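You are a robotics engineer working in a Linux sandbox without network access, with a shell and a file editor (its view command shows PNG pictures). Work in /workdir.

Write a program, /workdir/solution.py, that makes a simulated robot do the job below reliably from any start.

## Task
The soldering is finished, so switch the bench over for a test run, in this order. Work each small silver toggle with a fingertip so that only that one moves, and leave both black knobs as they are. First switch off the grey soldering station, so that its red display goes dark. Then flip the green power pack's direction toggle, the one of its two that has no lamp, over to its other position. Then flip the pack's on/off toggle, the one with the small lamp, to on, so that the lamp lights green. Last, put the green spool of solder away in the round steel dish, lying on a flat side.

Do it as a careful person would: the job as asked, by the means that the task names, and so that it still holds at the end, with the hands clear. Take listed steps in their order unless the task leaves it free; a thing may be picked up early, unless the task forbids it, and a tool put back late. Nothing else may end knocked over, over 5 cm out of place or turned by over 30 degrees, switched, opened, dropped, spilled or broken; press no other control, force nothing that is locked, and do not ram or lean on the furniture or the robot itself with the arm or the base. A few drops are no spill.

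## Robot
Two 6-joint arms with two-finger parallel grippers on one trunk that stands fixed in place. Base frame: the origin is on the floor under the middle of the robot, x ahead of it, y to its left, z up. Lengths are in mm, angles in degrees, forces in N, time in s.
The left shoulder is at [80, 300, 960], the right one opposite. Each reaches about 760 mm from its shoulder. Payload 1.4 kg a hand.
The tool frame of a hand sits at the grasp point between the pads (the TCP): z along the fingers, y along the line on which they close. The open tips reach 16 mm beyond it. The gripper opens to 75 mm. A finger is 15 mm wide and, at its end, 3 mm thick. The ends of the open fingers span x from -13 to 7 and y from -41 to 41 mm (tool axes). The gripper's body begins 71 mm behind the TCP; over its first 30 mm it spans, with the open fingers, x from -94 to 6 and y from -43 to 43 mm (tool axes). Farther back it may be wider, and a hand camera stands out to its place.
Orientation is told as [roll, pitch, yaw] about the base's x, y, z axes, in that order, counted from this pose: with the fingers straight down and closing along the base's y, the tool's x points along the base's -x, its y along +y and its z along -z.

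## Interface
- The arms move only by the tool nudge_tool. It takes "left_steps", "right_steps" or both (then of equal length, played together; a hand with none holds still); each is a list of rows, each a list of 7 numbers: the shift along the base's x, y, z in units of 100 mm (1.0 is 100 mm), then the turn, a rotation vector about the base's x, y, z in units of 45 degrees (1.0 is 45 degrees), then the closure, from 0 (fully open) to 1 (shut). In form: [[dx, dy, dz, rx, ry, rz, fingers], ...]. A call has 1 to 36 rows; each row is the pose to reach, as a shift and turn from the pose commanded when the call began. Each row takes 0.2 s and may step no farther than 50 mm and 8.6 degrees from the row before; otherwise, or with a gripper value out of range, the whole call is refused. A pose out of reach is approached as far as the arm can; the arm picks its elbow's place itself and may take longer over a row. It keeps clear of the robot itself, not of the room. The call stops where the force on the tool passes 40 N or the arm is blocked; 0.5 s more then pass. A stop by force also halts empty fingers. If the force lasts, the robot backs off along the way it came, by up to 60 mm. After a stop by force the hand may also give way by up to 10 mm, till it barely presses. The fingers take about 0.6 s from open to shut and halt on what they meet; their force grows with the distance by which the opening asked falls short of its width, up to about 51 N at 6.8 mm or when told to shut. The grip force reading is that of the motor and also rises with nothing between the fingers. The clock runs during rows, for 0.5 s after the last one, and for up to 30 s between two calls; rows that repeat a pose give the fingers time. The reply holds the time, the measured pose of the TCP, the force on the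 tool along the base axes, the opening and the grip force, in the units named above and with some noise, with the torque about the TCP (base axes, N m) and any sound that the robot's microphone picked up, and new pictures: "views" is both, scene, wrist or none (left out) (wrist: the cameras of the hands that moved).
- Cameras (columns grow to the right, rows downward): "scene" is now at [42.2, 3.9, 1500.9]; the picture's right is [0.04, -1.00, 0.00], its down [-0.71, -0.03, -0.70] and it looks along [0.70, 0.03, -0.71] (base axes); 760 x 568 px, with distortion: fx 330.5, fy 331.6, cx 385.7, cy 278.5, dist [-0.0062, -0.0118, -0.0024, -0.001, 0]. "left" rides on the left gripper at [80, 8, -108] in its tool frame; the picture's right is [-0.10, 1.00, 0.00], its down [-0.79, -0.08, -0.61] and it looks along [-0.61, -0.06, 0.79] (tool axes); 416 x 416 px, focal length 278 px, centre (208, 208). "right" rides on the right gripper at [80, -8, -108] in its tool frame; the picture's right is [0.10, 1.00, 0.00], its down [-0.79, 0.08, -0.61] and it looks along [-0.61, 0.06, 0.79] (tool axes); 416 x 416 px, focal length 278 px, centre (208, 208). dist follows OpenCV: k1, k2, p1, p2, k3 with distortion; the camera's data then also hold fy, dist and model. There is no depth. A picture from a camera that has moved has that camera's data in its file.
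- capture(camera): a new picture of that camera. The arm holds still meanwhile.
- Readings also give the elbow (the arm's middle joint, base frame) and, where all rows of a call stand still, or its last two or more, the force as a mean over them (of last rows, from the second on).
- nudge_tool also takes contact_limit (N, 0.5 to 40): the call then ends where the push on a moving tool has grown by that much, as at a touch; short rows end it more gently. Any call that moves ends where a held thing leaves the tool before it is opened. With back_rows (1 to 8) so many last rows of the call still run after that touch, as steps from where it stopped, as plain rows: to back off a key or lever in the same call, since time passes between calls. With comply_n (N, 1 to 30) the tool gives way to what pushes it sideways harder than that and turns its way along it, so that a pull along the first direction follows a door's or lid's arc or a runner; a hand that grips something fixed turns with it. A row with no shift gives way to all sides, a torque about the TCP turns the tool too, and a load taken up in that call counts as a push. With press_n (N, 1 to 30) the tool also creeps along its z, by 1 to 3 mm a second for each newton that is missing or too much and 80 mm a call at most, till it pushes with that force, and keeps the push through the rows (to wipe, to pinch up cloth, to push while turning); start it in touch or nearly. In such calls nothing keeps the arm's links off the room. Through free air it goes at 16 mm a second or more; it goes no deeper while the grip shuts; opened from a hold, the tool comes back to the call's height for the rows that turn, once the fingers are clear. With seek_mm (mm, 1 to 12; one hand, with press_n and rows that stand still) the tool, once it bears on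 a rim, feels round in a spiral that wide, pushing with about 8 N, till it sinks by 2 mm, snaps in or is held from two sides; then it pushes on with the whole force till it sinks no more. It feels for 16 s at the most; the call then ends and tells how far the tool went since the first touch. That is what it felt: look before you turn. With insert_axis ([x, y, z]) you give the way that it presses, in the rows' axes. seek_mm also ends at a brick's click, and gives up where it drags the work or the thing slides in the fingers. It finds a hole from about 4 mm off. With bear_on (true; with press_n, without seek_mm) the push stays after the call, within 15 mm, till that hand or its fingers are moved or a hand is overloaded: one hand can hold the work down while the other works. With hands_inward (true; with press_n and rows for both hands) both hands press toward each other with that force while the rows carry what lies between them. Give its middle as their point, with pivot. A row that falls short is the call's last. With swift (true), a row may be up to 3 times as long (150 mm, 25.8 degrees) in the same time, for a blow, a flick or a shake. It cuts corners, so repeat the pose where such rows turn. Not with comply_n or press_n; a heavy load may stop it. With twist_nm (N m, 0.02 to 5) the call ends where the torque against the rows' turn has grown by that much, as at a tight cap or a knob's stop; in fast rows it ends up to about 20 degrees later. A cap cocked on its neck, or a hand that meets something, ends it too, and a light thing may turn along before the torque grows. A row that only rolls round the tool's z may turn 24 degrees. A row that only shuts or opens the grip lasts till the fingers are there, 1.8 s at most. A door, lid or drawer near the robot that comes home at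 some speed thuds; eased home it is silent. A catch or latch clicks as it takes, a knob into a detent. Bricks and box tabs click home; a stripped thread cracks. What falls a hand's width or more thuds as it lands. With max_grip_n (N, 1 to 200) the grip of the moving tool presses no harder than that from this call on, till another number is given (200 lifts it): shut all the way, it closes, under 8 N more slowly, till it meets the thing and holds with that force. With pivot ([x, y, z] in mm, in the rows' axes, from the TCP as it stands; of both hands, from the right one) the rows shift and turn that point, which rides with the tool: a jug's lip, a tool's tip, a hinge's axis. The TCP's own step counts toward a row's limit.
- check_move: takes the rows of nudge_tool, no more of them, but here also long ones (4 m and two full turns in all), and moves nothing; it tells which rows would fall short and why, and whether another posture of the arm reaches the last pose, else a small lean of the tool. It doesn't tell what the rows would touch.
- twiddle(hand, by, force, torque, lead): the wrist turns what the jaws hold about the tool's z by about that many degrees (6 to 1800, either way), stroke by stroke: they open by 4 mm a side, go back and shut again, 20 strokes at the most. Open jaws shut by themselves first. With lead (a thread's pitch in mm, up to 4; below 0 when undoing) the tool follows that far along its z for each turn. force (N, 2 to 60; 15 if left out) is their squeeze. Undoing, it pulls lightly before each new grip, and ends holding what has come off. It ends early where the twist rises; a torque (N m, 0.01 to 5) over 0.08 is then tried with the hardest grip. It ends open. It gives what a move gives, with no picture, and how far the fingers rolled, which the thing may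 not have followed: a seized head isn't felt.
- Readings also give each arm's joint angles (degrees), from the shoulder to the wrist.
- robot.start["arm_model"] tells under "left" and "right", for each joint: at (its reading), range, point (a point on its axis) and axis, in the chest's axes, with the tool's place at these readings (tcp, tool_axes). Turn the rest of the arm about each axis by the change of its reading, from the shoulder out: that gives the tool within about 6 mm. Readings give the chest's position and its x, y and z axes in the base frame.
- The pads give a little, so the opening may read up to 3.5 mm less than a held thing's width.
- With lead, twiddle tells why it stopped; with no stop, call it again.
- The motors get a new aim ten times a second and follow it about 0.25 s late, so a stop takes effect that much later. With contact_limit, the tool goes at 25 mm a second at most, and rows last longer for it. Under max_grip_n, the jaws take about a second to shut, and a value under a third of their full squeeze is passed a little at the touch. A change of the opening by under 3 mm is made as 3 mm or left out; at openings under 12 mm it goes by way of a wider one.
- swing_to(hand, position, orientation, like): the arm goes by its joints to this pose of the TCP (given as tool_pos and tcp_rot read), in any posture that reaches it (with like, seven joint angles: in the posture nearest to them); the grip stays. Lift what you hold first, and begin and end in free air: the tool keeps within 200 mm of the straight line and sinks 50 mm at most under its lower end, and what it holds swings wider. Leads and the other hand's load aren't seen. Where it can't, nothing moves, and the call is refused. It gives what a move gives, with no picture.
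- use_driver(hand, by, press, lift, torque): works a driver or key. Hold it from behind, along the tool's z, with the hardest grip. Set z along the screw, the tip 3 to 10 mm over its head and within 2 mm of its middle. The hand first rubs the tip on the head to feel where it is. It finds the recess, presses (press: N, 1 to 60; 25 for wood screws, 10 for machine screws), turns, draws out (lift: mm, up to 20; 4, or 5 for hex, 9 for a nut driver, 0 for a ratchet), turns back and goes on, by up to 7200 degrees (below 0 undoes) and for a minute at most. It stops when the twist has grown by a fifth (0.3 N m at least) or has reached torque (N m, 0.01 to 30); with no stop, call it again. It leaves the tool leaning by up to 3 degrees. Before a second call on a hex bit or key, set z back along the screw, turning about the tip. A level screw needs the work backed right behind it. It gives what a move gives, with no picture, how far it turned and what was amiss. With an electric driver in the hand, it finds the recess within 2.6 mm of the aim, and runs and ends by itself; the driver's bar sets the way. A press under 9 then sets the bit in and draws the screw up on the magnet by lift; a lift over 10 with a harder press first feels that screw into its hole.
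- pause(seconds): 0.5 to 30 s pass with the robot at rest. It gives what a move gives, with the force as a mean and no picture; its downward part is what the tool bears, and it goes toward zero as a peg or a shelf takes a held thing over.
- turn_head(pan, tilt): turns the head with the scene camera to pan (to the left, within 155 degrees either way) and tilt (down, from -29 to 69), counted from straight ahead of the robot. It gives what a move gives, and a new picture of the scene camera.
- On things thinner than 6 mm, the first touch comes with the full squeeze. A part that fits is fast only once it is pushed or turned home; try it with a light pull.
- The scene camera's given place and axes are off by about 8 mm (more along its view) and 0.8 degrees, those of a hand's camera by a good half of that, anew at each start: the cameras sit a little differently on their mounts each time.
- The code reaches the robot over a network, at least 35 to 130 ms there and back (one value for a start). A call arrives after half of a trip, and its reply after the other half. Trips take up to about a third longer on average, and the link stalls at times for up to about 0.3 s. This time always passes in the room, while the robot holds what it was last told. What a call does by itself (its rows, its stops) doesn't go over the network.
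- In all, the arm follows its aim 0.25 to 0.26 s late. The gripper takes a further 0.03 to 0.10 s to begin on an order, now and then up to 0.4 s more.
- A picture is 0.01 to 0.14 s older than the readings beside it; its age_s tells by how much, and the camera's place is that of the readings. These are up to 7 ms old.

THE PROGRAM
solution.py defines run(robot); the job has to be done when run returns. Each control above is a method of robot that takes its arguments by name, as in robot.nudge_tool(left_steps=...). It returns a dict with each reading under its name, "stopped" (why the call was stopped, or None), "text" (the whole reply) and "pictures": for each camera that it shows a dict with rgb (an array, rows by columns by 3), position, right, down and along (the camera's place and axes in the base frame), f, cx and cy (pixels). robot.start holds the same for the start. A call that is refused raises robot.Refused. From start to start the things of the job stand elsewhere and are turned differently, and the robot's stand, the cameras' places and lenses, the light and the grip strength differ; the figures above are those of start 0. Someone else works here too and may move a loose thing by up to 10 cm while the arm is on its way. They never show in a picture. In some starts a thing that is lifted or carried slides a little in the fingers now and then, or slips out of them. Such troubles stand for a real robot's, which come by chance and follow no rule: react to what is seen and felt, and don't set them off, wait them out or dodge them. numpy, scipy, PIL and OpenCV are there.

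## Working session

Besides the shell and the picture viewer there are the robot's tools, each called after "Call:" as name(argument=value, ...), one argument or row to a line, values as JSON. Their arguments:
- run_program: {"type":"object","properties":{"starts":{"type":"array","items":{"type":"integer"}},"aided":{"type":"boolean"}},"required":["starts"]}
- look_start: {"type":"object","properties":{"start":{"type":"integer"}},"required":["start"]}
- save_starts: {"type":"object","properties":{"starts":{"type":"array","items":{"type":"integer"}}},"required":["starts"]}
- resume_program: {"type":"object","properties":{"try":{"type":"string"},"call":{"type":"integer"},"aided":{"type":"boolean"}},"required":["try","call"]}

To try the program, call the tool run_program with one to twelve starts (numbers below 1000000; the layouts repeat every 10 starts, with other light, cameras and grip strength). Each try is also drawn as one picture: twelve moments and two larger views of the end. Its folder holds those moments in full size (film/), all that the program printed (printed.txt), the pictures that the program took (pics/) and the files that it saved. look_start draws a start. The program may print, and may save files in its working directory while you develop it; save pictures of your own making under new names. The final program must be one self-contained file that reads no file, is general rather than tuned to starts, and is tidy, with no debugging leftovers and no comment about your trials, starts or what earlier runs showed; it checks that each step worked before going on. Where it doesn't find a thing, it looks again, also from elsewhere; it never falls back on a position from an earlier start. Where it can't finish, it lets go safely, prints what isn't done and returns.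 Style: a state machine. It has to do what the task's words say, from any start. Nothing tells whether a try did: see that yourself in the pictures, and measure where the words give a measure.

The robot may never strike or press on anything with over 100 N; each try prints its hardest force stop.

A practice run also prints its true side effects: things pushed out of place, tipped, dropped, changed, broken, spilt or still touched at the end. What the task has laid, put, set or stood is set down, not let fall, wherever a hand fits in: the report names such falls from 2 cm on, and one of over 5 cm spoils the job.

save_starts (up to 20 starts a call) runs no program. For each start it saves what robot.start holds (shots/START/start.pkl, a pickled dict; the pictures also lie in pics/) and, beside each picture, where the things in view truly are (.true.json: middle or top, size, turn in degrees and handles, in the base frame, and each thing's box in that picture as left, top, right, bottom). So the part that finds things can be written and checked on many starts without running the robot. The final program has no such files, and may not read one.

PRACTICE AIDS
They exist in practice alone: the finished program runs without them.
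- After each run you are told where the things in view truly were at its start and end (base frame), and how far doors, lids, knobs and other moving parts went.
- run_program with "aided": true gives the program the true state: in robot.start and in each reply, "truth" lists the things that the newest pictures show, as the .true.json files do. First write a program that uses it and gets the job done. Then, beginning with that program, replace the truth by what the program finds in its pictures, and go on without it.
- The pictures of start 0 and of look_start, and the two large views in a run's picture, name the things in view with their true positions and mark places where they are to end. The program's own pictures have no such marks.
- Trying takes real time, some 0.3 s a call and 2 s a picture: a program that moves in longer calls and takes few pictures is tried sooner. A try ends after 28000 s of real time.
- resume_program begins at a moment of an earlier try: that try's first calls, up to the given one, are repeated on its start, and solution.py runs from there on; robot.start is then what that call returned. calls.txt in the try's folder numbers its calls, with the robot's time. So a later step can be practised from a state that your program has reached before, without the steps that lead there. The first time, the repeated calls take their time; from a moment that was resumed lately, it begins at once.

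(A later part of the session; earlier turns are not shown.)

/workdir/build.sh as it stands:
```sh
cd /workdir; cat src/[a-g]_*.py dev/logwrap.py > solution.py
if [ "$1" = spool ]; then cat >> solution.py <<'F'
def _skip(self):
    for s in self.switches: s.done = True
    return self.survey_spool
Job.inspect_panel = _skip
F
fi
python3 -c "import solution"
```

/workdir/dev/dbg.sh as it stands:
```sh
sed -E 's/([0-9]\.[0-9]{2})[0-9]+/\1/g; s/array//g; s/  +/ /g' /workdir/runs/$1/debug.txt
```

```bash
cd /workdir && cat src/a_head.py src/c_arm.py
```

```text
"""Switch a model railway bench over from soldering to a test run.

Lengths are in mm and angles in degrees. A panel's frame has its origin in the
middle of its top plate, x along its lettering, y toward ON and z up.
"""
from copy import copy
from dataclasses import dataclass
from itertools import product

import cv2
import numpy as np
from scipy.optimize import least_squares, minimize
from scipy.spatial.transform import Rotation

UP = np.array([0.0, 0.0, 1.0])


class Trouble(Exception):
    """A step could not be done; the text says why."""


# ---------------------------------------------------------------- geometry

def turn(vector):
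    return Rotation.from_rotvec(vector, degrees=True).as_matrix()


def turn_between(start, end):
    return Rotation.from_matrix(end @ start.T).as_rotvec(degrees=True)


def ring(radius, z=0.0, count=36):
    a = np.linspace(0, 2 * np.pi, count, endpoint=False)
    return np.column_stack([radius * np.cos(a), radius * np.sin(a), np.full(count, z)])


@dataclass
class Pose:
    """A frame: its origin and its axes (as columns)."""
    p: np.ndarray
    R: np.ndarray

    def out(self, points):
        return np.asarray(points, float) @ self.R.T + self.p

    def into(self, points):
        return (np.asarray(points, float) - self.p) @ self.R

    def __matmul__(self, inner):
        left, _, right = np.linalg.svd(self.R @ inner.R)
        return Pose(self.out(inner.p), left @ right)

    def inverse(self):
        return Pose(-self.p @ self.R, self.R.T)

    def shifted(self, by):
        return Pose(self.p + by, self.R)

    def nudged(self, by):
        """Shifted by the first three numbers and turned by the last three."""
        return Pose(self.p + by[:3], turn(by[3:]) @ self.R)

    @property
    def yaw(self):
        return np.degrees(np.arctan2(self.R[1, 0], self.R[0, 0]))


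def level(position, yaw=0.0):
    return Pose(np.array(position, float), turn(UP * yaw))


class View:
    """A picture with its camera. `hidden` marks the pixels that the hand covers."""

    def __init__(self, picture, balance=1.0, pose=None):
        self.rgb = np.float32(np.asarray(picture["rgb"]) * balance)
        axes = np.column_stack([picture[k] for k in ("right", "down", "along")])
        self.pose = pose or Pose(np.array(picture["position"], float), axes)
        self.focal = np.array([picture["f"], picture.get("fy", picture["f"])])
        self.centre = np.array([picture["cx"], picture["cy"]]) - 0.5
        self.dist = np.array(picture.get("dist", np.zeros(5)), float)
        self.hidden = np.zeros(self.rgb.shape[:2], bool)

    def pixels(self, points):
        q = self.pose.into(points)
        x, y = np.moveaxis(q[..., :2] / np.maximum(q[..., 2:], 1.0), -1, 0)
        k1, k2, p1, p2, k3 = self.dist
        r = np.minimum(x * x + y * y, 3.0)
        gain = 1 + r * (k1 + r * (k2 + r * k3))
        return np.stack([x * gain + 2 * p1 * x * y + p2 * (r + 2 * x * x),
                         y * gain + 2 * p2 * x * y + p1 * (r + 2 * y * y)], -1) * self.focal + self.centre

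    def ray(self, pixel):
        """The line of sight through a pixel, per mm of depth."""
        flat = cv2.undistortPoints((np.reshape(pixel, (1, 1, 2)) - self.centre) / self.focal, np.eye(3), self.dist)
        return self.pose.R @ (*flat[0, 0], 1)

    def on_level(self, pixel, z):
        """Where the line of sight through a pixel meets the level plane at height z."""
        ray = self.ray(pixel)
        return self.pose.p + ray * (z - self.pose.p[2]) / min(ray[2], -1e-3)

    def read(self, image, pixels):
        """The values of an image at a grid of pixels, and which of these are in sight."""
        grid = np.float32(np.clip(pixels, -4000, 4000))
        return (cv2.remap(image, grid, None, cv2.INTER_LINEAR, borderMode=cv2.BORDER_REPLICATE),
                cv2.remap(np.uint8(~self.hidden), grid, None, cv2.INTER_NEAREST) > 0)

    def sample(self, image, points):
        return self.read(image, self.pixels(points))

    def hiding(self, points):
        """The same view, with all that lies behind the hull of these points hidden too."""
        covered, view = np.uint8(self.hidden), copy(self)
        fill_hull(covered, self.pixels(points), 1)
        view.hidden = covered > 0
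        return view


def blur(image, sigma):
    return cv2.GaussianBlur(image, (0, 0), sigma)


def white_balance(picture):
    """The gains that take a camera's colour cast out, from a picture of the mostly grey room."""
    rgb = blur(np.float32(picture["rgb"]), 1.5) + 1
    return np.median(rgb.mean(-1, keepdims=True) / rgb, axis=(0, 1))


def softened(misses):
    """Misses beyond 1 count for less and less."""
    return np.sign(misses) * np.sqrt(np.log1p(misses ** 2))


def fill_hull(image, pixels, value):
    hull = cv2.convexHull(np.int32(np.clip(pixels, -4000, 4000) * 16))
    cv2.fillConvexPoly(image, hull, value, shift=4)


# ---------------------------------------------------------------- the arms

FINGERS_DOWN = np.diag([-1.0, 1.0, -1.0])
TIP = np.array([6.0, 0.0, 16.0])        # the camera-side corner of the shut fingertips, tool frame
CAMERA = np.array([80.0, 0.0, -108.0])
OPEN_WIDTH = 75.0
MOVING_JOINTS = [0, 1, 3, 4, 5, 6]


def hand_axes(heading, dip, roll):
    """Fingers toward `heading`, `dip` below the level, and rolled about their own length."""
    return turn(UP * heading) @ turn((0, dip - 90, 0)) @ FINGERS_DOWN @ turn(UP * roll)


def tool_at(position, axes, point=TIP):
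    """The tool pose that puts a point of the hand at this position."""
    return Pose(np.asarray(position, float) - axes @ point, axes)


class Linkage:
    """Kinematics of one arm: a swivel, three pitch joints, a side bend and a roll."""

    def __init__(self, start, side):
        model = start["arm_model"][side]
        chest = Pose(np.array(start["chest position"]), np.array(start["chest axes"]).T)
        self.at, self.range, points, axes = (np.array(model[k])[MOVING_JOINTS]
                                             for k in ("at", "range", "point", "axis"))
        self.points = chest.out(points)
        self.axes = (axes / np.linalg.norm(axes, axis=1)[:, None]) @ chest.R.T
        self.tool = chest @ Pose(np.array(model["tcp"]), np.array(model["tool_axes"]).T)
        swivel, shoulder, elbow, wrist, bend, roll = self.points
        cross = roll + self.axes[5] * ((bend - roll) @ self.axes[5])
        self.cross = self.tool.into(cross)
        self.offset = np.linalg.norm((shoulder - swivel)[:2])
        self.links = np.linalg.norm([elbow - shoulder, wrist - elbow, cross - wrist], axis=1)
        self.signs = np.sign([self.axes[0, 2], 1, 1, 1, -self.axes[4] @ self.tool.R[:, 0],
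                              self.axes[5] @ self.tool.R[:, 2]])
        self.zero = self.at - self.signs * self.posture(self.tool)[0]

    def posture(self, pose):
        """The six angles that give this pose, and how much reach they leave to spare."""
        upper, fore, hand = self.links
        cross = pose.out(self.cross) - (*self.points[0, :2], self.points[1, 2])
        swivel = np.arctan2(cross[1], cross[0])
        c, s = np.cos(swivel), np.sin(swivel)
        x, y, z = (np.array([[c, s, 0], [-s, c, 0], [0, 0, 1]]) @ pose.R).T
        dip = np.arctan2(-z[2], z[0])
        out = np.hypot(*cross[:2]) - self.offset - hand * np.cos(dip)
        high = cross[2] + hand * np.sin(dip)
        span = np.hypot(out, high)
        flex = np.arccos(np.clip((span ** 2 - upper ** 2 - fore ** 2) / (2 * upper * fore), -1, 1))
        lift = np.arctan2(high, out) + np.arctan2(fore * np.sin(flex), upper + fore * np.cos(flex))
        under = np.array([-np.sin(dip), 0, -np.cos(dip)])
        angles = [swivel, -lift, flex, dip + lift - flex, np.arcsin(z[1]), np.arctan2(-y @ under, x @ under)]
        return np.degrees(angles), upper + fore - span

    def joints(self, pose):
        return self.zero + self.signs * self.posture(pose)[0]

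    def spare(self, pose):
        """Reach to spare (mm), and the room to the nearest joint stop (degrees)."""
        angles, reach = self.posture(pose)
        joints = self.zero + self.signs * angles
        return reach, min((joints - self.range[:, 0]).min(), (self.range[:, 1] - joints).min())

    def pose(self, joints):
        pose = self.tool
        for point, axis, change in reversed(list(zip(self.points, self.axes, joints - self.at))):
            R = turn(axis * change)
            pose = Pose(point - R @ point, R) @ pose
        return pose

    def bearing(self, position):
        x, y = (position - self.points[0])[:2]
        return np.degrees(np.arctan2(y, x))

    def arc(self, position, left=0.0, up=0.0):
        """The turns of swivel and shoulder that carry a point of the hand so far to the left and up."""
        radius = np.linalg.norm((position - self.points[0])[:2])
        return self.signs * np.degrees([left / radius, -up / (radius - self.offset), 0, 0, 0, 0])

    def swung(self, pose, left=0.0, up=0.0, point=TIP):
        return self.pose(self.joints(pose) + self.arc(pose.out(point), left, up))

    def eased(self, pose, spare):
        """This pose, or else the same fingertip position with the hand as much flatter as it takes."""
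        across = turn(UP * self.bearing(pose.p))[:, 1]
        for flatter in np.arange(0, 45, 0.25):
            candidate = tool_at(pose.out(TIP), turn(-across * flatter) @ pose.R)
            reach, room = self.spare(candidate)
            if reach > spare and room > 1.5:
                return candidate
        raise Trouble("it is out of the arm's reach")


class Arm:
    """One arm with its gripper and camera.

    Friction makes each joint trail its aim by its SLACK. So a move leads every joint by that
    much and takes the lead back at the end, which leaves the aim where the arm stands.
    """
    SLACK = np.array([0.18, 0.75, 0.15, 0.25, 0.25, 0.25])

    def __init__(self, robot, side):
        self.robot, self.side = robot, side
        self.linkage = Linkage(robot.start, side)
        self.read(robot.start)
        self.home = self.tool
        self.closure = 0.0
        self.mount = self.tool.inverse() @ View(robot.start["pictures"][side]).pose
        self.balance = white_balance(robot.start["pictures"][side])
        self.calibrated = False

    def read(self, reply):
        axes = Rotation.from_euler("xyz", reply[f"{self.side}_tcp_rot"], degrees=True).as_matrix()
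        self.tool = Pose(np.array(reply[f"{self.side}_tool_pos"], float), axes @ FINGERS_DOWN)
        self.joints = self.linkage.joints(self.tool)
        self.width = reply[f"{self.side}_grip_width"]

    def send(self, changes, **options):
        """Play rows that change the joints' aims by these angles."""
        origin = self.linkage.pose(self.joints)
        poses = [self.linkage.pose(self.joints + change) for change in changes]
        rows = [[*(pose.p - origin.p) / 100, *turn_between(origin.R, pose.R) / 45, self.closure] for pose in poses]
        reply = self.robot.nudge_tool(**{f"{self.side}_steps": np.array(rows).tolist()}, **options)
        self.read(reply)
        return reply

    def turn_joints(self, change, step, resumed=False):
        """Turn the joints in step, the hand by at most `step` mm a row and slower toward the end.

        With the elbow nearly straight, friction alone can read as a push that stops the arm. So
        there, a stop that leaves no force behind is followed by one slower go at the rest.
        """
        end = self.joints + change
        track = [self.linkage.pose(self.joints + k * change) for k in np.linspace(0, 1, 11)]
        rows = 10 * max(max(np.linalg.norm(a.p - b.p) / step, np.linalg.norm(turn_between(a.R, b.R)) / 6.5)
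                        for a, b in zip(track, track[1:]))
        if rows > 22:
            self.turn_joints(change / 2, step, resumed)
            return self.turn_joints(end - self.joints, step, resumed)
        strides = np.cumsum([0.5] + [1.0] * int(rows) + [0.6, 0.3, 0.1, 0.0])
        lead = self.SLACK * np.sign(change) * (np.abs(change) > 0.05)
        reply = self.send([lead, *(lead + np.outer(strides / strides[-1], change)), change])
        if reply["stopped"]:
            if (resumed or "force" not in reply["stopped"] or self.linkage.spare(self.tool)[0] > 20
                    or np.linalg.norm(reply[f"{self.side}_wrist_force"]) > 10):
                raise Trouble(reply["stopped"])
            self.turn_joints(end - self.joints, step / 2, resumed=True)

    def move(self, goal, step=30.0, spare=1.5):
        self.turn_joints(self.linkage.joints(self.linkage.eased(goal, spare)) - self.joints, step)

    def glide(self, goal):
        """Move along a straight line, in short legs."""
        start = self.tool
        legs = int(np.linalg.norm(goal.p - start.p) / 100) + 1
        for share in np.arange(1, legs + 1) / legs:
            self.move(start.nudged(share * np.r_[goal.p - start.p, turn_between(start.R, goal.R)]), step=20.0)

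    def rise(self, by):
        """Lift or lower the fingertips by the shoulder alone, with the rest of the arm held stiff."""
        self.turn_joints(self.linkage.arc(self.tool.out(TIP), up=by), step=10.0)

    def settle(self, height, within=2.0):
        """Bring the fingertips to this height."""
        for _ in range(5):
            miss = height - self.tool.out(TIP)[2]
            if abs(miss) < within:
                return
            self.rise(miss + 0.15 * max(-miss, 0))
            if miss < -12 and height - self.tool.out(TIP)[2] < miss + 2:
                self.rise(-miss)
                raise Trouble("something is under the fingers")

    def push(self, left=0.0, up=0.0):
        """Swing the aim of the stiff arm, whether the hand can follow or not; return the reply."""
        change = self.linkage.arc(self.tool.out(TIP), left, up)
        return self.send(np.outer(np.linspace(0, 1, int(abs(left) / 3 + abs(up) / 6) + 2)[1:], change))

    def grip(self, width, **options):
        self.closure = 1 - width / OPEN_WIDTH
        self.send(np.zeros((4, 6)), **options)

    def wait(self):
        self.read(self.robot.pause(seconds=0.5))

    def look(self):
        self.wait()
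        picture = self.robot.capture(camera=self.side)["pictures"][self.side]
        view = View(picture, self.balance, self.tool @ self.mount)
        view.hidden = hand_outline(view, self.tool, self.width)
        return view
```

```bash
cd /workdir && cat src/b_panel.py src/d_hand.py src/e_toggle.py
```

```text
# ---------------------------------------------------------------- the two control panels

LEVER_LENGTH, LEVER_RADIUS, LEVER_LEAN, LEVER_PIVOT = 19.5, 2.7, 20.0, 2.0
RIM = 4.0                       # the case shows this wide round the plate
DRAWING_SCALE = 4               # pixels per mm


@dataclass
class Panel:
    """What a control box looks like. Marks are (x, y, width, height) on its plate."""
    name: str
    size: tuple                 # length, width and height of the case
    colours: dict
    labels: dict
    brand: tuple
    toggles: dict
    knob: tuple                 # x, y, radius, height
    vantage: tuple              # for a close look: the fingertips' place (outward, left, up), dip and roll
    lamp: tuple = None
    display: tuple = None

    def __post_init__(self):
        self.half = np.array(self.size[:2]) / 2
        self.screws = [(*((self.half - 2 * RIM) * s), 3.2, 3.2) for s in product((-1, 1), repeat=2)]
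        self.drawing = self.draw()
        self.marks = [*self.labels.values(), self.brand, *[(x, y, 8, 8) for x, y, _, _ in self.screws]]
        if self.lamp:
            self.marks.append(self.lamp)
        if self.display:
            x, y, width, height = self.display
            self.marks += [(x + side * width / 2, y - height / 2, 8, 10) for side in (-1, 1)]

    def draw(self):
        """The top of the box, seen from above, with y growing downward."""
        canvas = np.empty((*(2 * self.half[::-1] * DRAWING_SCALE).astype(int), 3), np.float32)
        canvas[:] = self.colours["case"]

        def paint(mark, colour, shape=np.ones((2, 2))):
            size = np.int32(np.round(np.array(mark[2:]) * DRAWING_SCALE))
            x, y = np.int32(np.round((mark[:2] + self.half) * DRAWING_SCALE - size / 2))
            cover = cv2.resize(np.float32(shape[::-1]), size, interpolation=cv2.INTER_AREA)
            area = canvas[y:y + size[1], x:x + size[0]]
            area += cover[..., None] * (self.colours[colour] - area)

        disc = cv2.circle(np.zeros((201, 201)), (100, 100), 100, 1, -1)
        paint((0, 0, *(2 * self.half - 2 * RIM)), "plate")
        for text, mark in self.labels.items():
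            paint(mark, "ink", lettering(text))
        paint(self.brand, "brand")
        for mark in self.screws:
            paint(mark, "metal", disc)
        for x, y in self.toggles.values():
            paint((x, y, 10, 10), "metal", disc)
        x, y, radius, _ = self.knob
        paint((x, y, 2 * radius, 2 * radius), "knob", disc)
        if self.lamp:
            paint(self.lamp, "lamp", disc)
        if self.display:
            paint(self.display, "display")
        return canvas

    def lever(self, toggle, side, along):
        """Points on the axis of a lever that leans toward +y (side 1) or -y (side -1)."""
        lean = np.radians(LEVER_LEAN * side)
        return (*self.toggles[toggle], LEVER_PIVOT) + np.outer(along, (0, np.sin(lean), np.cos(lean)))


def lettering(text):
    sheet = np.zeros((120, 80 * len(text)), np.uint8)
    cv2.putText(sheet, text, (10, 95), cv2.FONT_HERSHEY_SIMPLEX, 3, 1, 11)
    x, y, w, h = cv2.boundingRect(sheet)
    return sheet[y:y + h, x:x + w]


PACK = Panel(
    "power pack", (170, 110, 52),
    colours=dict(case=(45, 75, 68), plate=(205, 205, 200), ink=(60, 60, 60), brand=(150, 90, 85),
                 metal=(140, 140, 145), knob=(40, 40, 42), lamp=(35, 55, 40)),
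    labels={"ON": (-60, 7, 14, 6.8), "OFF": (-60, -35, 19, 6.8), "LEFT": (-29, 7, 21.5, 6.2),
            "RIGHT": (-29, -35, 21.5, 5), "SLOW": (4.8, 21.7, 17.5, 4.2), "HALF": (54.2, 21.7, 17, 4.2),
            "STOP": (5.4, -26, 17.2, 4.4), "FULL": (55, -26, 17, 4.4), "12 V DC 1 A": (31, -45, 53, 6.5)},
    brand=(-44.5, 40.7, 40, 10), lamp=(-60, 24, 9, 9),
    toggles={"power": (-60, -14), "direction": (-29, -14)}, knob=(30, -2, 21, 20), vantage=((-100, 0, 75), 55, 0))

STATION = Panel(
    "soldering station", (115, 130, 70),
    colours=dict(case=(115, 120, 130), plate=(72, 75, 84), ink=(215, 215, 215), brand=(175, 175, 180),
                 metal=(150, 150, 155), knob=(30, 30, 32), display=(110, 25, 25)),
    labels={"ON": (-39, -1, 14.5, 7), "OFF": (-38, -45, 18, 7), "C": (39.5, 32, 6.5, 7.5),
            "50 W": (29, 53, 20, 6), "250": (-5.3, -1.3, 11, 4.4), "150": (-3.8, -37.3, 11, 4.4),
            "450": (34, -37.3, 11.5, 4.4)},
    brand=(-17, 53.5, 38.5, 8.5), display=(-0.5, 33.3, 54, 21.5),
    toggles={"power": (-38, -23)}, knob=(14, -20, 16, 20), vantage=((-105, -20, 90), 27, -105))


def paleness(rgb):
    """Brightness, with strong colours counted as dark: lit or not, lamp and display look alike."""
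    chroma = rgb.max(-1) - rgb.min(-1)
    return np.maximum(rgb.mean(-1) - 1.5 * np.maximum(chroma - 30, 0), 15).astype(np.float32)


def search_panel(view, panel, frames, reach, cell):
    """Slide the panel's drawing over each frame's plane. Gives (score, pose) for each, the best first."""
    def channels(rgb):
        return np.dstack([np.log(rgb.mean(-1) + 25), 1.5 * np.log((rgb[..., 0] + 40) / (rgb[..., 1] + 40))])

    def detail(image, seen):
        seen = np.float32(seen)[..., None].repeat(2, -1)
        fine, broad = (blur(image * seen, s / cell) / (blur(seen, s / cell) + 1e-4) for s in (1.8, 12))
        return (fine - broad) * seen

    small = cv2.resize(panel.drawing, np.int32(2 * panel.half / cell), interpolation=cv2.INTER_AREA)
    model = detail(channels(small), np.ones(small.shape[:2]))
    model /= np.linalg.norm(model)
    steps = int(reach / cell)
    x, y = np.meshgrid(*[(np.arange(n + 2 * steps) - (n - 1) / 2 - steps) * cell for n in model.shape[1::-1]])
    grid, image, fits = np.dstack([x, y, 0 * x]), channels(view.rgb), []
    for frame in frames:
        found = detail(*view.sample(image, frame.out(grid)))
        energy = cv2.matchTemplate(found ** 2, np.ones_like(model), cv2.TM_CCORR)
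        scores = cv2.matchTemplate(found, model, cv2.TM_CCORR) / np.sqrt(energy + 0.005 * model.size)
        _, score, _, at = cv2.minMaxLoc(scores)
        fits.append((score, frame @ level((*(np.array(at) - steps) * cell, 0))))
    return sorted(fits, key=lambda fit: -fit[0])


def spot_panel(view, panel, near, heights):
    """The rough, level pose of a panel in a view of the whole bench; or None."""
    def frames(place, heights, yaws):
        return [level(view.on_level(view.pixels(place), z), yaw) for z, yaw in product(heights, yaws)]

    _, rough = search_panel(view, panel, frames(near, heights, range(0, 360, 10)), 420, 4)[0]
    if len(heights) > 1:
        heights = rough.p[2] + np.arange(-40, 41, 10)
    score, pose = search_panel(view, panel, frames(rough.p, heights, rough.yaw + np.arange(-8, 9, 2)), 30, 2)[0]
    return pose if score > 0.35 else None


def render_panel(view, panel, pose):
    """How the flat of the panel should look in this view, and where nothing stands before it."""
    height, width = panel.drawing.shape[:2]
    corners = np.array(list(product((-1, 1), repeat=2)))
    source = (corners + 1) / 2 * (width, height) - 0.5
    target = view.pixels(pose.out(np.column_stack([corners * panel.half, np.zeros(4)])))
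    warp = cv2.getPerspectiveTransform(np.float32(source), np.float32(target * 3 + 1))
    size = np.array(view.rgb.shape[1::-1])
    layers = np.dstack([paleness(panel.drawing), np.ones((height, width), np.float32)])
    image, inside = cv2.split(cv2.resize(cv2.warpPerspective(layers, warp, size * 3), size,
                                         interpolation=cv2.INTER_AREA))
    free = np.uint8((inside > 0.99) & ~view.hidden)
    x, y, radius, top = panel.knob
    fill_hull(free, view.pixels(pose.out(np.vstack([ring(radius + 1), ring(radius, top + 1)]) + (x, y, 0))), 0)
    return blur(image, 0.6) / (blur(inside, 0.6) + 1e-4), free


def match_marks(view, panel, pose, slack):
    """Look for each mark within `slack` pixels of its expected place.

    Gives (point, pixel) for those found, and the number of marks that should be in sight.
    """
    image = np.pad(blur(paleness(view.rgb), 0.5), slack, mode="edge")
    model, free = render_panel(view, panel, pose)
    matches, in_sight = [], 0
    for x, y, w, h in panel.marks:
        box = [(x + sx * (w / 2 + 2.5), y + sy * (h / 2 + 2.5), 0) for sx, sy in product((-1, 1), repeat=2)]
        outline = view.pixels(pose.out(box))
        mask = np.zeros_like(free)
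        fill_hull(mask, outline, 1)
        mask &= free
        if mask.sum() < max(40, 0.45 * cv2.contourArea(cv2.convexHull(np.float32(outline)))):
            continue
        in_sight += 1
        left, top, width, height = cv2.boundingRect(mask)
        patch = np.s_[top:top + height, left:left + width]
        window = image[top:top + height + 2 * slack, left:left + width + 2 * slack]
        scores = cv2.matchTemplate(window, model[patch], cv2.TM_CCOEFF_NORMED, mask=mask[patch])
        scores = np.nan_to_num(scores, nan=0, posinf=0, neginf=0)
        _, score, _, (i, j) = cv2.minMaxLoc(scores)
        if score > 0.5 and 0 < min(i, j) and max(i, j) < 2 * slack:
            shift = np.array([i + peak(scores[j, i - 1:i + 2]), j + peak(scores[j - 1:j + 2, i])]) - slack
            matches.append(((x, y, 0), view.pixels(pose.out((x, y, 0))) + shift))
    return matches, in_sight


def peak(three):
    a, b, c = three
    return 0.5 * (a - c) / min(a - 2 * b + c, -1e-6)


def track_panel(view, panel, guess, tilt):
    """Fit the panel's marks, from a close guess: how many agree (0 where too few do), and the pose."""
    x = np.zeros(6)
    for slack in (12, 6, 3):
        matches, in_sight = match_marks(view, panel, guess.nudged(x), slack)
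        if len(matches) < 4:
            return 0, None
        points, pixels = map(np.array, zip(*matches))

        def misses(x):
            return view.pixels(guess.nudged(x).out(points)) - pixels

        for scale in (slack / 3, 0.6):
            x = least_squares(lambda x: np.r_[softened(misses(x).ravel() / scale), x[:3] / 30, x[3:] / tilt], x).x
    good = points[np.linalg.norm(misses(x), axis=1) < 1.5]
    if len(good) < max(4, 0.5 * in_sight) or np.ptp(good[:, :2], axis=0).min() < 25:
        return 0, None
    return len(good), guess.nudged(x)


def find_panel(view, panel, guess, tilt):
    """The panel's exact pose in a close view, or None. The guess may be some centimetres and `tilt` degrees off."""
    frames = [Pose(view.pose.p + (guess.p - view.pose.p) * farther, turn(UP * yaw) @ guess.R)
              for farther in np.geomspace(0.8, 1.25, 11) for yaw in np.linspace(-1.5, 1.5, 5) * tilt]
    rough = [pose for _, pose in search_panel(view, panel, frames, 60, 2)[:4]]
    return max((track_panel(view, panel, pose, tilt) for pose in [*rough, guess]), key=lambda fit: fit[0])[1]


def colours_at(view, pose, mark, share):
    """Colours from the middle `share` of a mark; Trouble where too little of it is in sight."""
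    x, y, w, h = mark
    steps = np.linspace(-0.5, 0.5, 15) * share
    grid = [[(x + u * w, y + v * h, 0.5) for u in steps] for v in steps]
    colours, seen = view.sample(view.rgb, pose.out(grid))
    if seen.mean() < 0.8:
        raise Trouble("its light is out of sight")
    return colours[seen]


def display_is_lit(view, pose):
    red, green, _ = colours_at(view, pose, STATION.display, 0.85).T
    return np.mean((red > 100) & (red > 1.4 * green)) > 0.04


def lamp_is_lit(view, pose):
    red, green, _ = np.median(colours_at(view, pose, PACK.lamp, 0.45), axis=0)
    return green > 150 and green > red + 15


def lean_of(view, panel, pose, toggle):
    """The side (1 or -1) to which a lever leans: where its outline stands out on the plain plate."""
    grey = blur(view.rgb.mean(-1), 0.8)
    edges = np.hypot(*np.gradient(grey))
    strength = {}
    for side in (-1, 1):
        axis = panel.lever(toggle, side, (14, LEVER_LENGTH + LEVER_RADIUS))
        shaft = axis[:, None] + ring(LEVER_RADIUS + 0.5, count=8)
        mask = np.zeros(grey.shape, np.uint8)
        fill_hull(mask, view.pixels(pose.out(shaft.reshape(-1, 3))), 1)
        strength[side] = cv2.mean(edges, mask & ~view.hidden)[0]
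    side = max(strength, key=strength.get)
    if not strength[side] > 1.5 * strength[-side] > 0:
        raise Trouble(f"it cannot be seen which way the {toggle} toggle leans")
    return side

# ---------------------------------------------------------------- the hand's own shape

def finger_points(width, behind):
    """Points round both fingers, at these distances behind their tips."""
    points = []
    for back, sign in product(behind, (-1, 1)):
        thick = np.interp(back, (0, 20, 70), (1.5, 7.5, 29))
        for x, y in product(np.linspace(TIP[0], -8 - 0.78 * back, 2 + int(back / 12)), (0, thick / 2, thick)):
            points.append((x, sign * (width / 2 + y), TIP[2] - back))
    return np.array(points)


def body_points(width):
    """Points round the gripper's body, its motor and its camera."""
    across = np.linspace(-1, 1, 9)
    points = [list(product(np.linspace(-94, 6, 9), across * 45, (-71, -86, -101))),
              list(product(np.linspace(-94, 6, 9), across * (width / 2 + 31), (-54, -80)))]
    points += [ring(radius, z, 12) + (-44, 0, 0) for z, radius in ((-125, 30), (-150, 30), (-180, 42), (-220, 45))]
    points += [ring(radius, z, 8) + (88, 0, -118) for z, radius in ((-18, 10), (0, 22), (18, 10))]
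    points += [np.linspace((0, 0, -122), (70, 0, -118), 5)]
    return np.vstack(points)


def hand_outline(view, tool, width):
    """The pixels of the hand's camera that its fingers and body cover."""
    covered = np.zeros(view.rgb.shape[:2], np.uint8)
    fingers = finger_points(width, (0, 20, 70))
    for sign in (-1, 1):
        fill_hull(covered, view.pixels(tool.out(fingers[fingers[:, 1] * sign >= 0])), 1)
    reach = max(45, width / 2 + 31)
    fill_hull(covered, view.pixels(tool.out(list(product((-94, 6), (-reach, reach), (-54, -95))))), 1)
    return cv2.dilate(covered, np.ones((5, 5))) > 0


def fingertip_pixel(grey, expected):
    """The end of the dark finger that points up the picture near this pixel, or None."""
    grey, zoom, tip = blur(grey, 0.6), 4, expected + (0, 15)
    for half in (55, 20):
        left, top = np.int32(tip) - half
        window = cv2.resize(grey[top:top + 2 * half, left:left + 2 * half], None,
                            fx=zoom, fy=zoom, interpolation=cv2.INTER_CUBIC)
        dark, light = np.percentile(window, (2, 70))
        _, parts = cv2.connectedComponents(np.uint8(window < (dark + light) / 2))
        root = parts[-1][parts[-1] > 0]
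        if light < 1.4 * dark or not len(root):
            return None
        rows, columns = np.nonzero(parts == np.bincount(root).argmax())
        end = columns[rows < rows.min() + 3 * zoom]
        if rows.min() == 0 or np.ptp(end) > 9 * zoom:
            return None
        tip = (np.array([end.mean(), rows.min()]) + 0.5) / zoom - 0.5 + (left, top)
    return tip


def lift_clear(arm):
    """Raise the hand above all that stands on the bench."""
    lacking = arm.home.p[2] + 100 - arm.tool.p[2]
    if lacking > 10:
        arm.rise(lacking)


def calibrate(arm):
    """Learn where the camera sits on the hand, from the open fingertips against the pale bench.

    The palest of several pictures shows the fingers alone. Two fits in a row have to agree.
    """
    lift_clear(arm)
    arm.closure = 0.0
    tips = np.array([TIP + (0, sign * (OPEN_WIDTH / 2 + 1), 0) for sign in (-1, 1)])
    inward = -np.sign(arm.home.p[1])
    palest, earlier = 0, np.full(3, np.inf)
    for ahead, aside, dip in ((50, 0, 65), (80, 30, 65), (60, 60, 65), (100, 0, 65), (30, 90, 65), (110, 70, 65),
                              (60, 20, 78), (90, -30, 72), (70, 100, 78), (20, -40, 60)):
        arm.move(Pose(arm.home.p + (ahead, aside * inward, 150), hand_axes(0, dip, 0)))
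        view = arm.look()
        palest = np.maximum(palest, view.rgb.mean(-1))
        found = [fingertip_pixel(palest, pixel) for pixel in view.pixels(arm.tool.out(tips))]
        if any(pixel is None for pixel in found):
            continue
        fit = least_squares(lambda x: (view.pixels(arm.tool.out(tips - x)) - found).ravel(), np.zeros(3))
        if np.abs(fit.fun).max() < 2.5 and np.linalg.norm(fit.x) < 35 and np.linalg.norm(fit.x - earlier) < 1:
            arm.mount = arm.mount.shifted(fit.x)
            arm.calibrated = True
            return
        earlier = fit.x
    raise Trouble(f"the {arm.side} camera does not show the fingertips")


# ---------------------------------------------------------------- keeping clear

def risk(margin, wanted):
    """A cost that is 1 at the wanted margin and rises steeply below it."""
    return (wanted / margin) ** 2 if margin > 1 else wanted ** 2 * (3 - 2 * margin)


def gap_to_box(points, pose, panel):
    beyond = np.abs(pose.into(points) + UP * panel.size[2] / 2) - np.array(panel.size) / 2
    return np.linalg.norm(np.maximum(beyond, 0), axis=1) + np.minimum(beyond.max(1), 0)


def gap_to_post(points, top, radius):
    """Distance to an upright cylinder, given the middle of its top."""
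    beyond = np.column_stack([np.linalg.norm((points - top)[:, :2], axis=1) - radius, points[:, 2] - top[2]])
    return np.linalg.norm(np.maximum(beyond, 0), axis=1) + np.minimum(beyond.max(1), 0)


def gap_to_panels(points, placed, spared=None):
    """The least distance to the boxes, their knobs and every lever but the spared one."""
    gaps = []
    for panel, pose in placed:
        x, y, radius, top = panel.knob
        gaps += [gap_to_box(points, pose, panel), gap_to_post(points, pose.out((x, y, top)), radius)]
        for toggle, side in product(panel.toggles, (-1, 1)):
            if (panel.name, toggle) != spared:
                end = pose.out(panel.lever(toggle, side, [LEVER_LENGTH + LEVER_RADIUS])[0])
                gaps.append(gap_to_post(points, end, LEVER_RADIUS))
    return np.min(gaps)


# ---------------------------------------------------------------- flipping a toggle

class Stroke:
    """A fingertip's sweep across one lever, toward +y (side 1) or -y (side -1) of its panel.

    The arm is held stiff and only swivels. Its posture is the hand's turn aside, its dip and
    its roll, and how far the tip reaches past the lever's shaft. With the gripper open, the
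    lower finger alone does the work and the hand rides higher.
    """
    START, CONTACT, END = -19.0, -4.0, 14.0         # along the stroke, from the lever's pivot

    def __init__(self, linkage, panel, pose, toggle, side, width, posture):
        self.linkage, self.width, self.posture = linkage, width, posture
        aside, self.dip, roll, self.past = posture
        x, y = panel.toggles[toggle]
        bearing = linkage.bearing(pose.out((x, y, 0)))
        axes = hand_axes(bearing + aside, self.dip, roll)
        self.finger = TIP - (0, np.sign(axes[2, 1]) * (width / 2 + 1.5) * bool(width), 0)
        height = 16.5 + 3 * axes[2, 2]              # a steep finger has to cross the shaft farther below the ball
        self.contact = pose.out((x, y + side * self.CONTACT, height)) + self.past * axes[:, 2]
        self.tool = tool_at(self.contact, axes, self.finger)
        self.way = np.sign(turn(UP * bearing)[:, 1] @ pose.R[:, 1] * side)
        self.facing = axes[:, 0] @ pose.R[:, 1] * side

    def tool_for(self, along, above=0.0, beyond=0.0):
        """The tool's pose with the fingertip so far past the lever's pivot, over its track and beyond it."""
        outward = turn(UP * self.linkage.bearing(self.contact))[:, 0]
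        return self.linkage.swung(self.tool.shifted(outward * beyond), self.way * (along - self.CONTACT), above,
                                  self.finger)

    def progress(self, tool):
        """Where the fingertip is: beyond its track, along it, and above it."""
        finger, shoulder = tool.out(self.finger), (*self.linkage.points[0, :2], self.linkage.points[1, 2])
        radius = np.linalg.norm(self.contact - shoulder)
        swing = np.radians(self.linkage.bearing(finger) - self.linkage.bearing(self.contact))
        return np.array([np.linalg.norm(finger - shoulder) - radius,
                         self.CONTACT + self.way * radius * swing, (finger - self.contact)[2]])

    def will_catch(self, tool):
        """Whether a sweep from here takes the lever below its ball, and with enough of the finger."""
        beyond, along, above = self.progress(tool)
        c, s = np.cos(np.radians(self.dip)), np.sin(np.radians(self.dip))
        return (along < self.START + 8 and -3.5 < beyond * s + above * c < 3
                and 3.5 < self.past + beyond * c - above * s < 13)


def plan_stroke(linkage, placed, panel, toggle, side, earlier=None):
    """The best stroke: in easy reach, clear of all else, flat, and with the fingers' straight edge leading."""
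    pose = placed[panel.name][1]
    clouds = {width: np.vstack([finger_points(width, np.arange(20, 71, 10)), body_points(width)])
              for width in (0.0, OPEN_WIDTH)}

    def cost(posture, width):
        stroke = Stroke(linkage, panel, pose, toggle, side, width, posture)
        reach, room = linkage.spare(stroke.tool)
        cloud, ahead = stroke.tool.out(clouds[width]), pose.R[:, 1] * side
        swept = np.vstack([cloud + ahead * (along - stroke.CONTACT) for along in (stroke.START, 0, stroke.END)])
        gap = gap_to_panels(swept, placed.values(), (panel.name, toggle))
        camera_height = (stroke.tool.out(CAMERA) - stroke.contact)[2]
        return (risk(reach, 8) + risk(gap, 5) + risk(room, 3) + risk(camera_height, 18) + (stroke.dip / 70) ** 2
                + 0.2 * (stroke.past - 7.5) ** 2 + 6 * (1 - stroke.facing) + 0.4 * bool(width))

    if earlier:
        posture, width = earlier.posture, earlier.width
    else:
        options = [((aside, dip, roll, 7.5), width) for aside, dip, roll, width in
                   product((-15, 0, 15), range(0, 72, 6), (-100, -90, -70, 70, 90, 100), clouds)
                   if dip < 30 or not width]
        posture, width = min(options, key=lambda option: cost(*option))
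    simplex = posture + np.vstack([np.zeros(4), np.diag((4, 3, 5, -1))])
    best = minimize(cost, posture, (width,), "Nelder-Mead", options=dict(initial_simplex=simplex, maxfev=150))
    if best.fun > 30:
        raise Trouble(f"the {panel.name}'s toggle is out of reach")
    return Stroke(linkage, panel, pose, toggle, side, width, best.x)
```

Call:
resume_program(
  try="025_start1008",
  call=49,
)

```text
start 1008: the program ran to its end; ended at 197 s after 69 calls; force stops 0; side effects: none; picture: runs/027_start1008/film.png
truly, at the start (base frame, mm): soldering station switch middle [797.0, 161.0, 932.0], turned to 40.0 degrees (shut 0.0, open 40.0); direction switch middle [611.0, 142.0, 914.0], turned to -0.0 degrees (shut 0.0, open 40.0); power pack switch middle [580.0, 142.0, 914.0], turned to -0.0 degrees (shut 0.0, open 40.0); spool of solder middle [590.0, -290.0, 866.0], turned 121.0 degrees; parts dish top [518.0, -57.0, 864.0], turned -91.0 degrees; power pack cord middle [538.0, 398.0, 863.0]; red feeder wire middle [546.0, 103.0, 854.0]; black feeder wire middle [568.0, 96.0, 854.0]; steel parts dish middle [518.0, -57.0, 871.0], turned -91.0 degrees; power pack middle [640.0, 160.0, 876.0], turned 0.0 degrees; throttle knob middle [670.0, 158.0, 911.0], turned to 0.0 degrees (shut 0.0, open 270.0); soldering station cord middle [690.0, 403.0, 862.0]; soldering station plug middle [630.0, 548.0, 960.0], turned 0.0 degrees; steel gluing weight middle [700.0, -50.0, 860.0], turned 0.0 degrees; brown box van middle [700.0, 31.0, 869.0], turned 0.0 degrees; medium track section middle [780.0, -115.0, 851.0], turned 0.0 degrees
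truly, at the end (base frame, mm): soldering station switch middle [797.0, 161.0, 932.0], turned to 40.0 degrees (shut 0.0, open 40.0); direction switch middle [611.0, 142.0, 914.0], turned to -0.0 degrees (shut 0.0, open 40.0); power pack switch middle [580.0, 142.0, 914.0], turned to -0.0 degrees (shut 0.0, open 40.0); spool of solder middle [516.0, -45.0, 880.0], turned 106.0 degrees; parts dish top [518.0, -57.0, 864.0], turned -91.0 degrees; power pack cord middle [538.0, 398.0, 863.0]; red feeder wire middle [546.0, 103.0, 854.0]; black feeder wire middle [568.0, 96.0, 854.0]; power pack middle [640.0, 160.0, 876.0], turned 0.0 degrees; steel parts dish middle [518.0, -57.0, 871.0], turned -91.0 degrees; throttle knob middle [670.0, 158.0, 911.0], turned to 0.0 degrees (shut 0.0, open 270.0); soldering station cord middle [690.0, 403.0, 862.0]; steel gluing weight middle [700.0, -50.0, 860.0], turned 0.0 degrees; brown box van middle [700.0, 31.0, 869.0], turned 0.0 degrees
truly, parts that move: soldering station switch turns from 0 (shut) to 40 (open) degrees: 40 at the start, 40 to 40 on the way, 40 at the end; direction switch turns from 0 (shut) to 40 (open) degrees: -0 at the start, -0 to -0 on the way, -0 at the end; power pack switch turns from 0 (shut) to 40 (open) degrees: -0 at the start, -0 to -0 on the way, -0 at the end; throttle knob turns from 0 (shut) to 270 (open) degrees: 0 at the start, 0 to 0 on the way, 0 at the end
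Setback in approach_spool: the hand's camera does not find the spool
```

```bash
cd /workdir && sh dev/dbg.sh 027_start1008 | cut -c1-200 | head -120
```

```text
STATE survey_panels 79.0
 scene power pack (([626.3, 155.4, 929.2]), ([0., 0., 0.]))
 scene soldering station (([818.3, 176. , 947.2]), ([0., 0., 0.]))
STATE survey_spool 80.1
STATE withdraw 80.1
 pic 1 dish (([513.6, -54.3, 911.7]), ([-0.3, -0.2, 0. ]))
 spots [([ 555.5, -288.4, 895.7]), ([571. , 158.6, 895.7]), ([554.5, 182.6, 895.7]), ([565.5, 113.8, 895.7])]
STATE approach_spool 95.2
 mount [ 79.8 -4.1 -106. ]
 pic 4 spool None
Setback in approach_spool: the hand's camera does not find the spool
STATE recover 106.4
STATE survey_spool 107.9
STATE withdraw 107.9
 pic 5 dish (([510.7, -56.8, 913.3]), ([-0.2, -0.2, 0. ]))
 spots [([567.6, 151.4, 897.3]), ([ 553.3, -292.4, 897.3]), ([553.3, 179.1, 897.3])]
STATE approach_spool 116.8
 pic 6 spool (([ 565.6, -300.7, 860.2]), ([-80.4, 64.5, 77.1]))
STATE tip_spool_over 122.0
STATE approach_spool 138.1
 pic 7 spool (([ 555.1, -267.5, 865.3]), ([-2.1, 1.5, 2.2]))
 tail 46.82
STATE hover_over_spool 141.7
 choose (([ 550.5, -267.6, 863.4]), ([67.4, 72.4, 46.9, -4.1])) at [ 492.7 -258. 956.3]
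 pic 8 spool (([ 557.7, -265.7, 866.9]), ([-1.8, 1.5, 1.3]))
 tail 44.92
 choose (([ 553.1, -265.8, 865. ]), ([67.4, 69.2, 46.1, -4.2])) at [ 557.3 -266.8 923. ]
 pic 9 spool (([ 557.7, -265.1, 867.2]), ([-1.8, 1.5, 1.6]))
 tail 45.22
 choose (([ 553.1, -265.2, 865.2]), ([67.4, 69. , 46.1, -3.8])) at [ 559.8 -265. 911.2]
STATE grip_spool 148.9
 pic 10 track [-0.6 1.8 2. ] 74.5
 grip 0 49.5
 pic 11 track [ 0.9 0.5 -0.2] 49.5
STATE carry_spool 160.8
 choose (([507.7, -59.1, 879.1]), ([66.8, 54.5, 42.2, 26.7])) at [ 559.7 -265.2 923.5]
 pic 12 track [ 2. 0.4 -2. ] 49.5
 pic 12 dish (([520.3, -58.3, 889.5]), ([-1.9, 0.4, 0.9]))
 choose (([518.8, -59.8, 884.5]), ([66.8, 43.6, 39.1, 25.2])) at [513. -56.1 927.3]
 pic 13 track [ 1.2 0.7 -0.9] 49.5
 pic 13 dish (([521.1, -60.3, 889.9]), ([-1.8, 0.3, 0.9]))
 choose (([518.7, -62.5, 885.6]), ([66.9, 44.2, 39. , 24.9])) at [522.8 -55.6 933.6]
STATE set_down 172.8
 push {'up': -6} [520.6 -57.7 872.6] [-4.4, -1.3, -1.7] 
 push {'up': -10} [519.5 -58.5 864.5] [-10.2, -4.6, -2.1] 
 push {'up': -10} [519.7 -58.1 864.2] [-3.2, -1.8, 3.2] 
 push {'up': 12} [520.1 -57.8 865. ] [4.3, 3.1, 2.0] 
 grip 66.0 65.5
STATE inspect_dish 185.1
 grip 75.0 74.5
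 pic 14 spool (([523.3, -56.7, 883.5]), ([-1.6, -1.3, 1.1]))
 tail 74.96
 pic 14 dish (([521.4, -59.5, 889.4]), ([-1.6, -0.5, 1.1]))
STATE withdraw 187.5
```

View /workdir/runs/027_start1008/film.png

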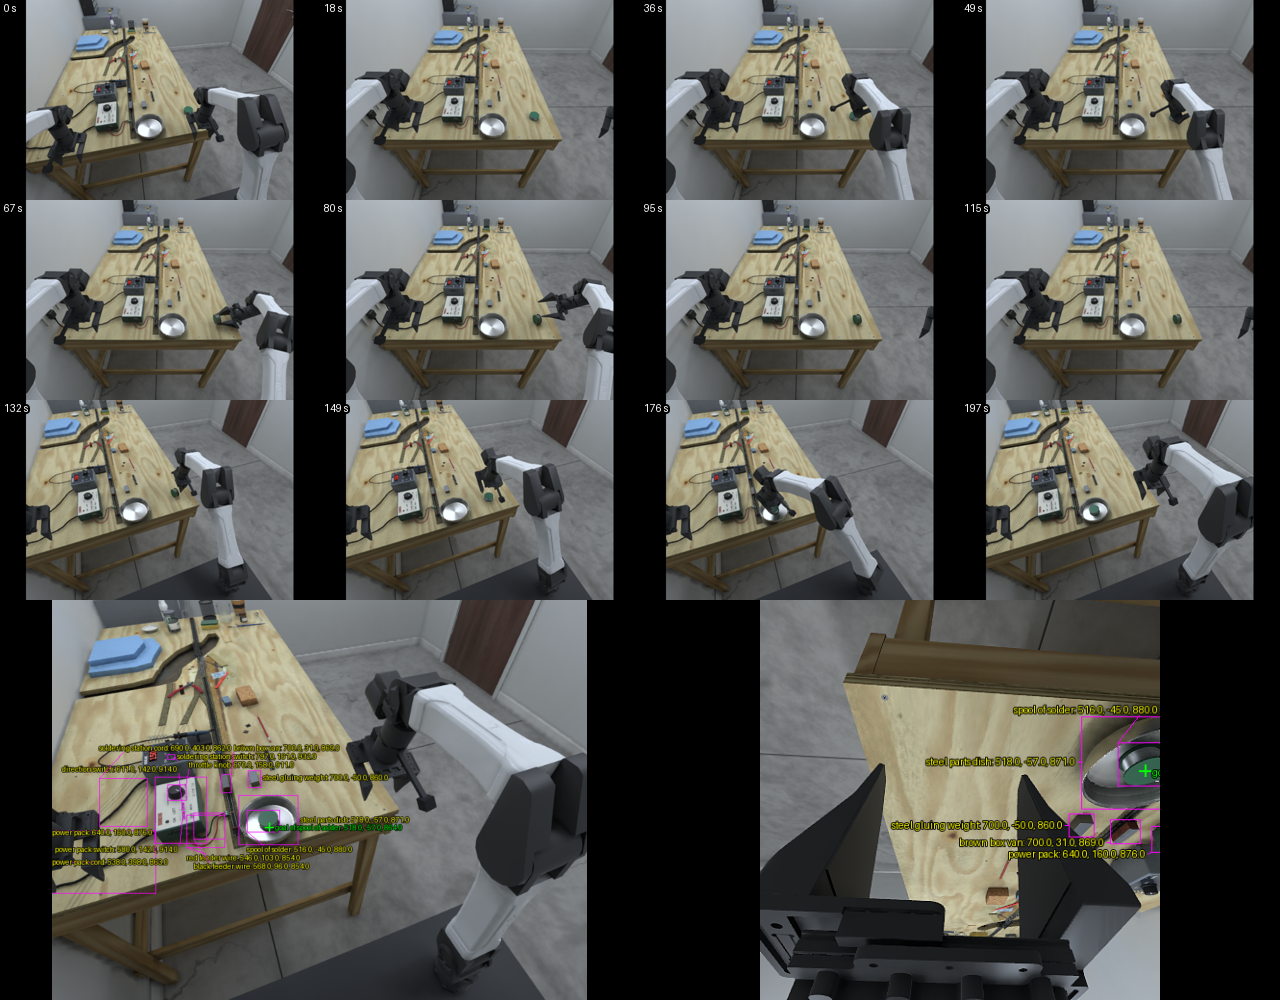

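```bash
cd /workdir && sh build.sh && tail -5 solution.py
```

```text
    try:
        _run(_Logged(robot))
    finally:
        open("debug.txt", "w").write("\n".join(_lines) + "\n")
        _pickle.dump(LOG, open("log.pkl", "wb"))
```

Call:
run_program(
  starts=[26,32],
)

```text
start 26: the program ran to its end; ended at 263 s after 143 calls; force stops 0; side effects: none; picture: runs/028_start26/film.png
truly, at the start (base frame, mm): direction switch middle [611.0, 42.0, 914.0], turned to -0.0 degrees (shut 0.0, open 40.0); power pack switch middle [580.0, 42.0, 914.0], turned to -0.0 degrees (shut 0.0, open 40.0); spool of solder middle [694.0, -347.0, 866.0], turned -37.0 degrees; parts dish top [538.0, -155.0, 864.0], turned -176.0 degrees; power pack cord middle [538.0, 298.0, 863.0]; power pack plug middle [520.0, 448.0, 960.0], turned 0.0 degrees; steel parts dish middle [538.0, -155.0, 871.0], turned -176.0 degrees; soldering station cord middle [690.0, 303.0, 862.0]; red feeder wire middle [546.0, 3.0, 854.0]; power pack middle [640.0, 60.0, 876.0], turned 0.0 degrees; steel gluing weight middle [700.0, -150.0, 860.0], turned 0.0 degrees; black feeder wire middle [568.0, -4.0, 854.0]; throttle knob middle [670.0, 58.0, 911.0], turned to 0.0 degrees (shut 0.0, open 270.0); brown box van middle [700.0, -69.0, 869.0], turned 0.0 degrees; medium track section middle [780.0, -215.0, 851.0], turned 0.0 degrees
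truly, at the end (base frame, mm): soldering station switch middle [797.0, 53.0, 932.0], turned to -0.0 degrees (shut 0.0, open 40.0); direction switch middle [611.0, 50.0, 914.0], turned to 40.0 degrees (shut 0.0, open 40.0); power pack switch middle [580.0, 50.0, 914.0], turned to 40.0 degrees (shut 0.0, open 40.0); spool of solder middle [547.0, -152.0, 880.0], turned 19.0 degrees; parts dish top [538.0, -155.0, 864.0], turned -176.0 degrees; power pack cord middle [538.0, 298.0, 863.0]; steel parts dish middle [538.0, -155.0, 871.0], turned -176.0 degrees; soldering station cord middle [690.0, 303.0, 862.0]; power pack middle [640.0, 60.0, 876.0], turned 0.0 degrees; red feeder wire middle [546.0, 3.0, 854.0]; steel gluing weight middle [700.0, -150.0, 860.0], turned 0.0 degrees; throttle knob middle [670.0, 58.0, 911.0], turned to 0.0 degrees (shut 0.0, open 270.0); black feeder wire middle [568.0, -4.0, 854.0]; brown box van middle [700.0, -69.0, 869.0], turned 0.0 degrees; medium track section middle [780.0, -215.0, 851.0], turned 0.0 degrees
truly, parts that move: direction switch turns from 0 (shut) to 40 (open) degrees: -0 at the start, -0 to 40 on the way, 40 at the end; power pack switch turns from 0 (shut) to 40 (open) degrees: -0 at the start, -0 to 40 on the way, 40 at the end; throttle knob turns from 0 (shut) to 270 (open) degrees: 0 at the start, 0 to 0 on the way, 0 at the end; temperature knob turns from 0 (shut) to 270 (open) degrees: 0 at the start, 0 to 0 on the way, 0 at the end; soldering station switch turns from 0 (shut) to 40 (open) degrees: 40 at the start, -0 to 40 on the way, -0 at the end

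start 32: the program ran to its end; ended at 260 s after 146 calls; force stops 0; side effects: none; picture: runs/028_start32/film.png
truly, at the start (base frame, mm): direction switch middle [611.0, 42.0, 914.0], turned to -0.0 degrees (shut 0.0, open 40.0); spool of solder middle [740.0, -391.0, 866.0], turned 128.0 degrees; parts dish top [553.0, -203.0, 864.0], turned -169.0 degrees; power pack cord middle [538.0, 298.0, 863.0]; steel parts dish middle [553.0, -203.0, 871.0], turned -169.0 degrees; power pack plug middle [520.0, 448.0, 960.0], turned 0.0 degrees; soldering station cord middle [690.0, 303.0, 862.0]; red feeder wire middle [546.0, 3.0, 854.0]; steel gluing weight middle [700.0, -150.0, 860.0], turned 0.0 degrees; power pack middle [640.0, 60.0, 876.0], turned 0.0 degrees; black feeder wire middle [568.0, -4.0, 854.0]; throttle knob middle [670.0, 58.0, 911.0], turned to 0.0 degrees (shut 0.0, open 270.0); brown box van middle [700.0, -69.0, 869.0], turned 0.0 degrees; medium track section middle [780.0, -215.0, 851.0], turned 0.0 degrees
truly, at the end (base frame, mm): soldering station switch middle [797.0, 53.0, 932.0], turned to -0.0 degrees (shut 0.0, open 40.0); direction switch middle [611.0, 50.0, 914.0], turned to 40.0 degrees (shut 0.0, open 40.0); power pack switch middle [580.0, 50.0, 914.0], turned to 40.0 degrees (shut 0.0, open 40.0); spool of solder middle [544.0, -198.0, 880.0], turned -177.0 degrees; parts dish top [553.0, -203.0, 864.0], turned -170.0 degrees; power pack cord middle [538.0, 298.0, 863.0]; steel parts dish middle [553.0, -203.0, 871.0], turned -170.0 degrees; soldering station cord middle [690.0, 303.0, 862.0]; power pack middle [640.0, 60.0, 876.0], turned 0.0 degrees; red feeder wire middle [546.0, 3.0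, 854.0]; steel gluing weight middle [700.0, -150.0, 860.0], turned 0.0 degrees; black feeder wire middle [569.0, -3.0, 854.0]; throttle knob middle [670.0, 58.0, 911.0], turned to 0.0 degrees (shut 0.0, open 270.0); brown box van middle [700.0, -69.0, 869.0], turned 0.0 degrees; medium track section middle [780.0, -215.0, 851.0], turned 0.0 degrees
truly, parts that move: direction switch turns from 0 (shut) to 40 (open) degrees: -0 at the start, -0 to 40 on the way, 40 at the end; throttle knob turns from 0 (shut) to 270 (open) degrees: 0 at the start, 0 to 0 on the way, 0 at the end; power pack switch turns from 0 (shut) to 40 (open) degrees: -0 at the start, -0 to 40 on the way, 40 at the end; temperature knob turns from 0 (shut) to 270 (open) degrees: 0 at the start, 0 to 0 on the way, 0 at the end; soldering station switch turns from 0 (shut) to 40 (open) degrees: 40 at the start, -0 to 40 on the way, -0 at the end
```

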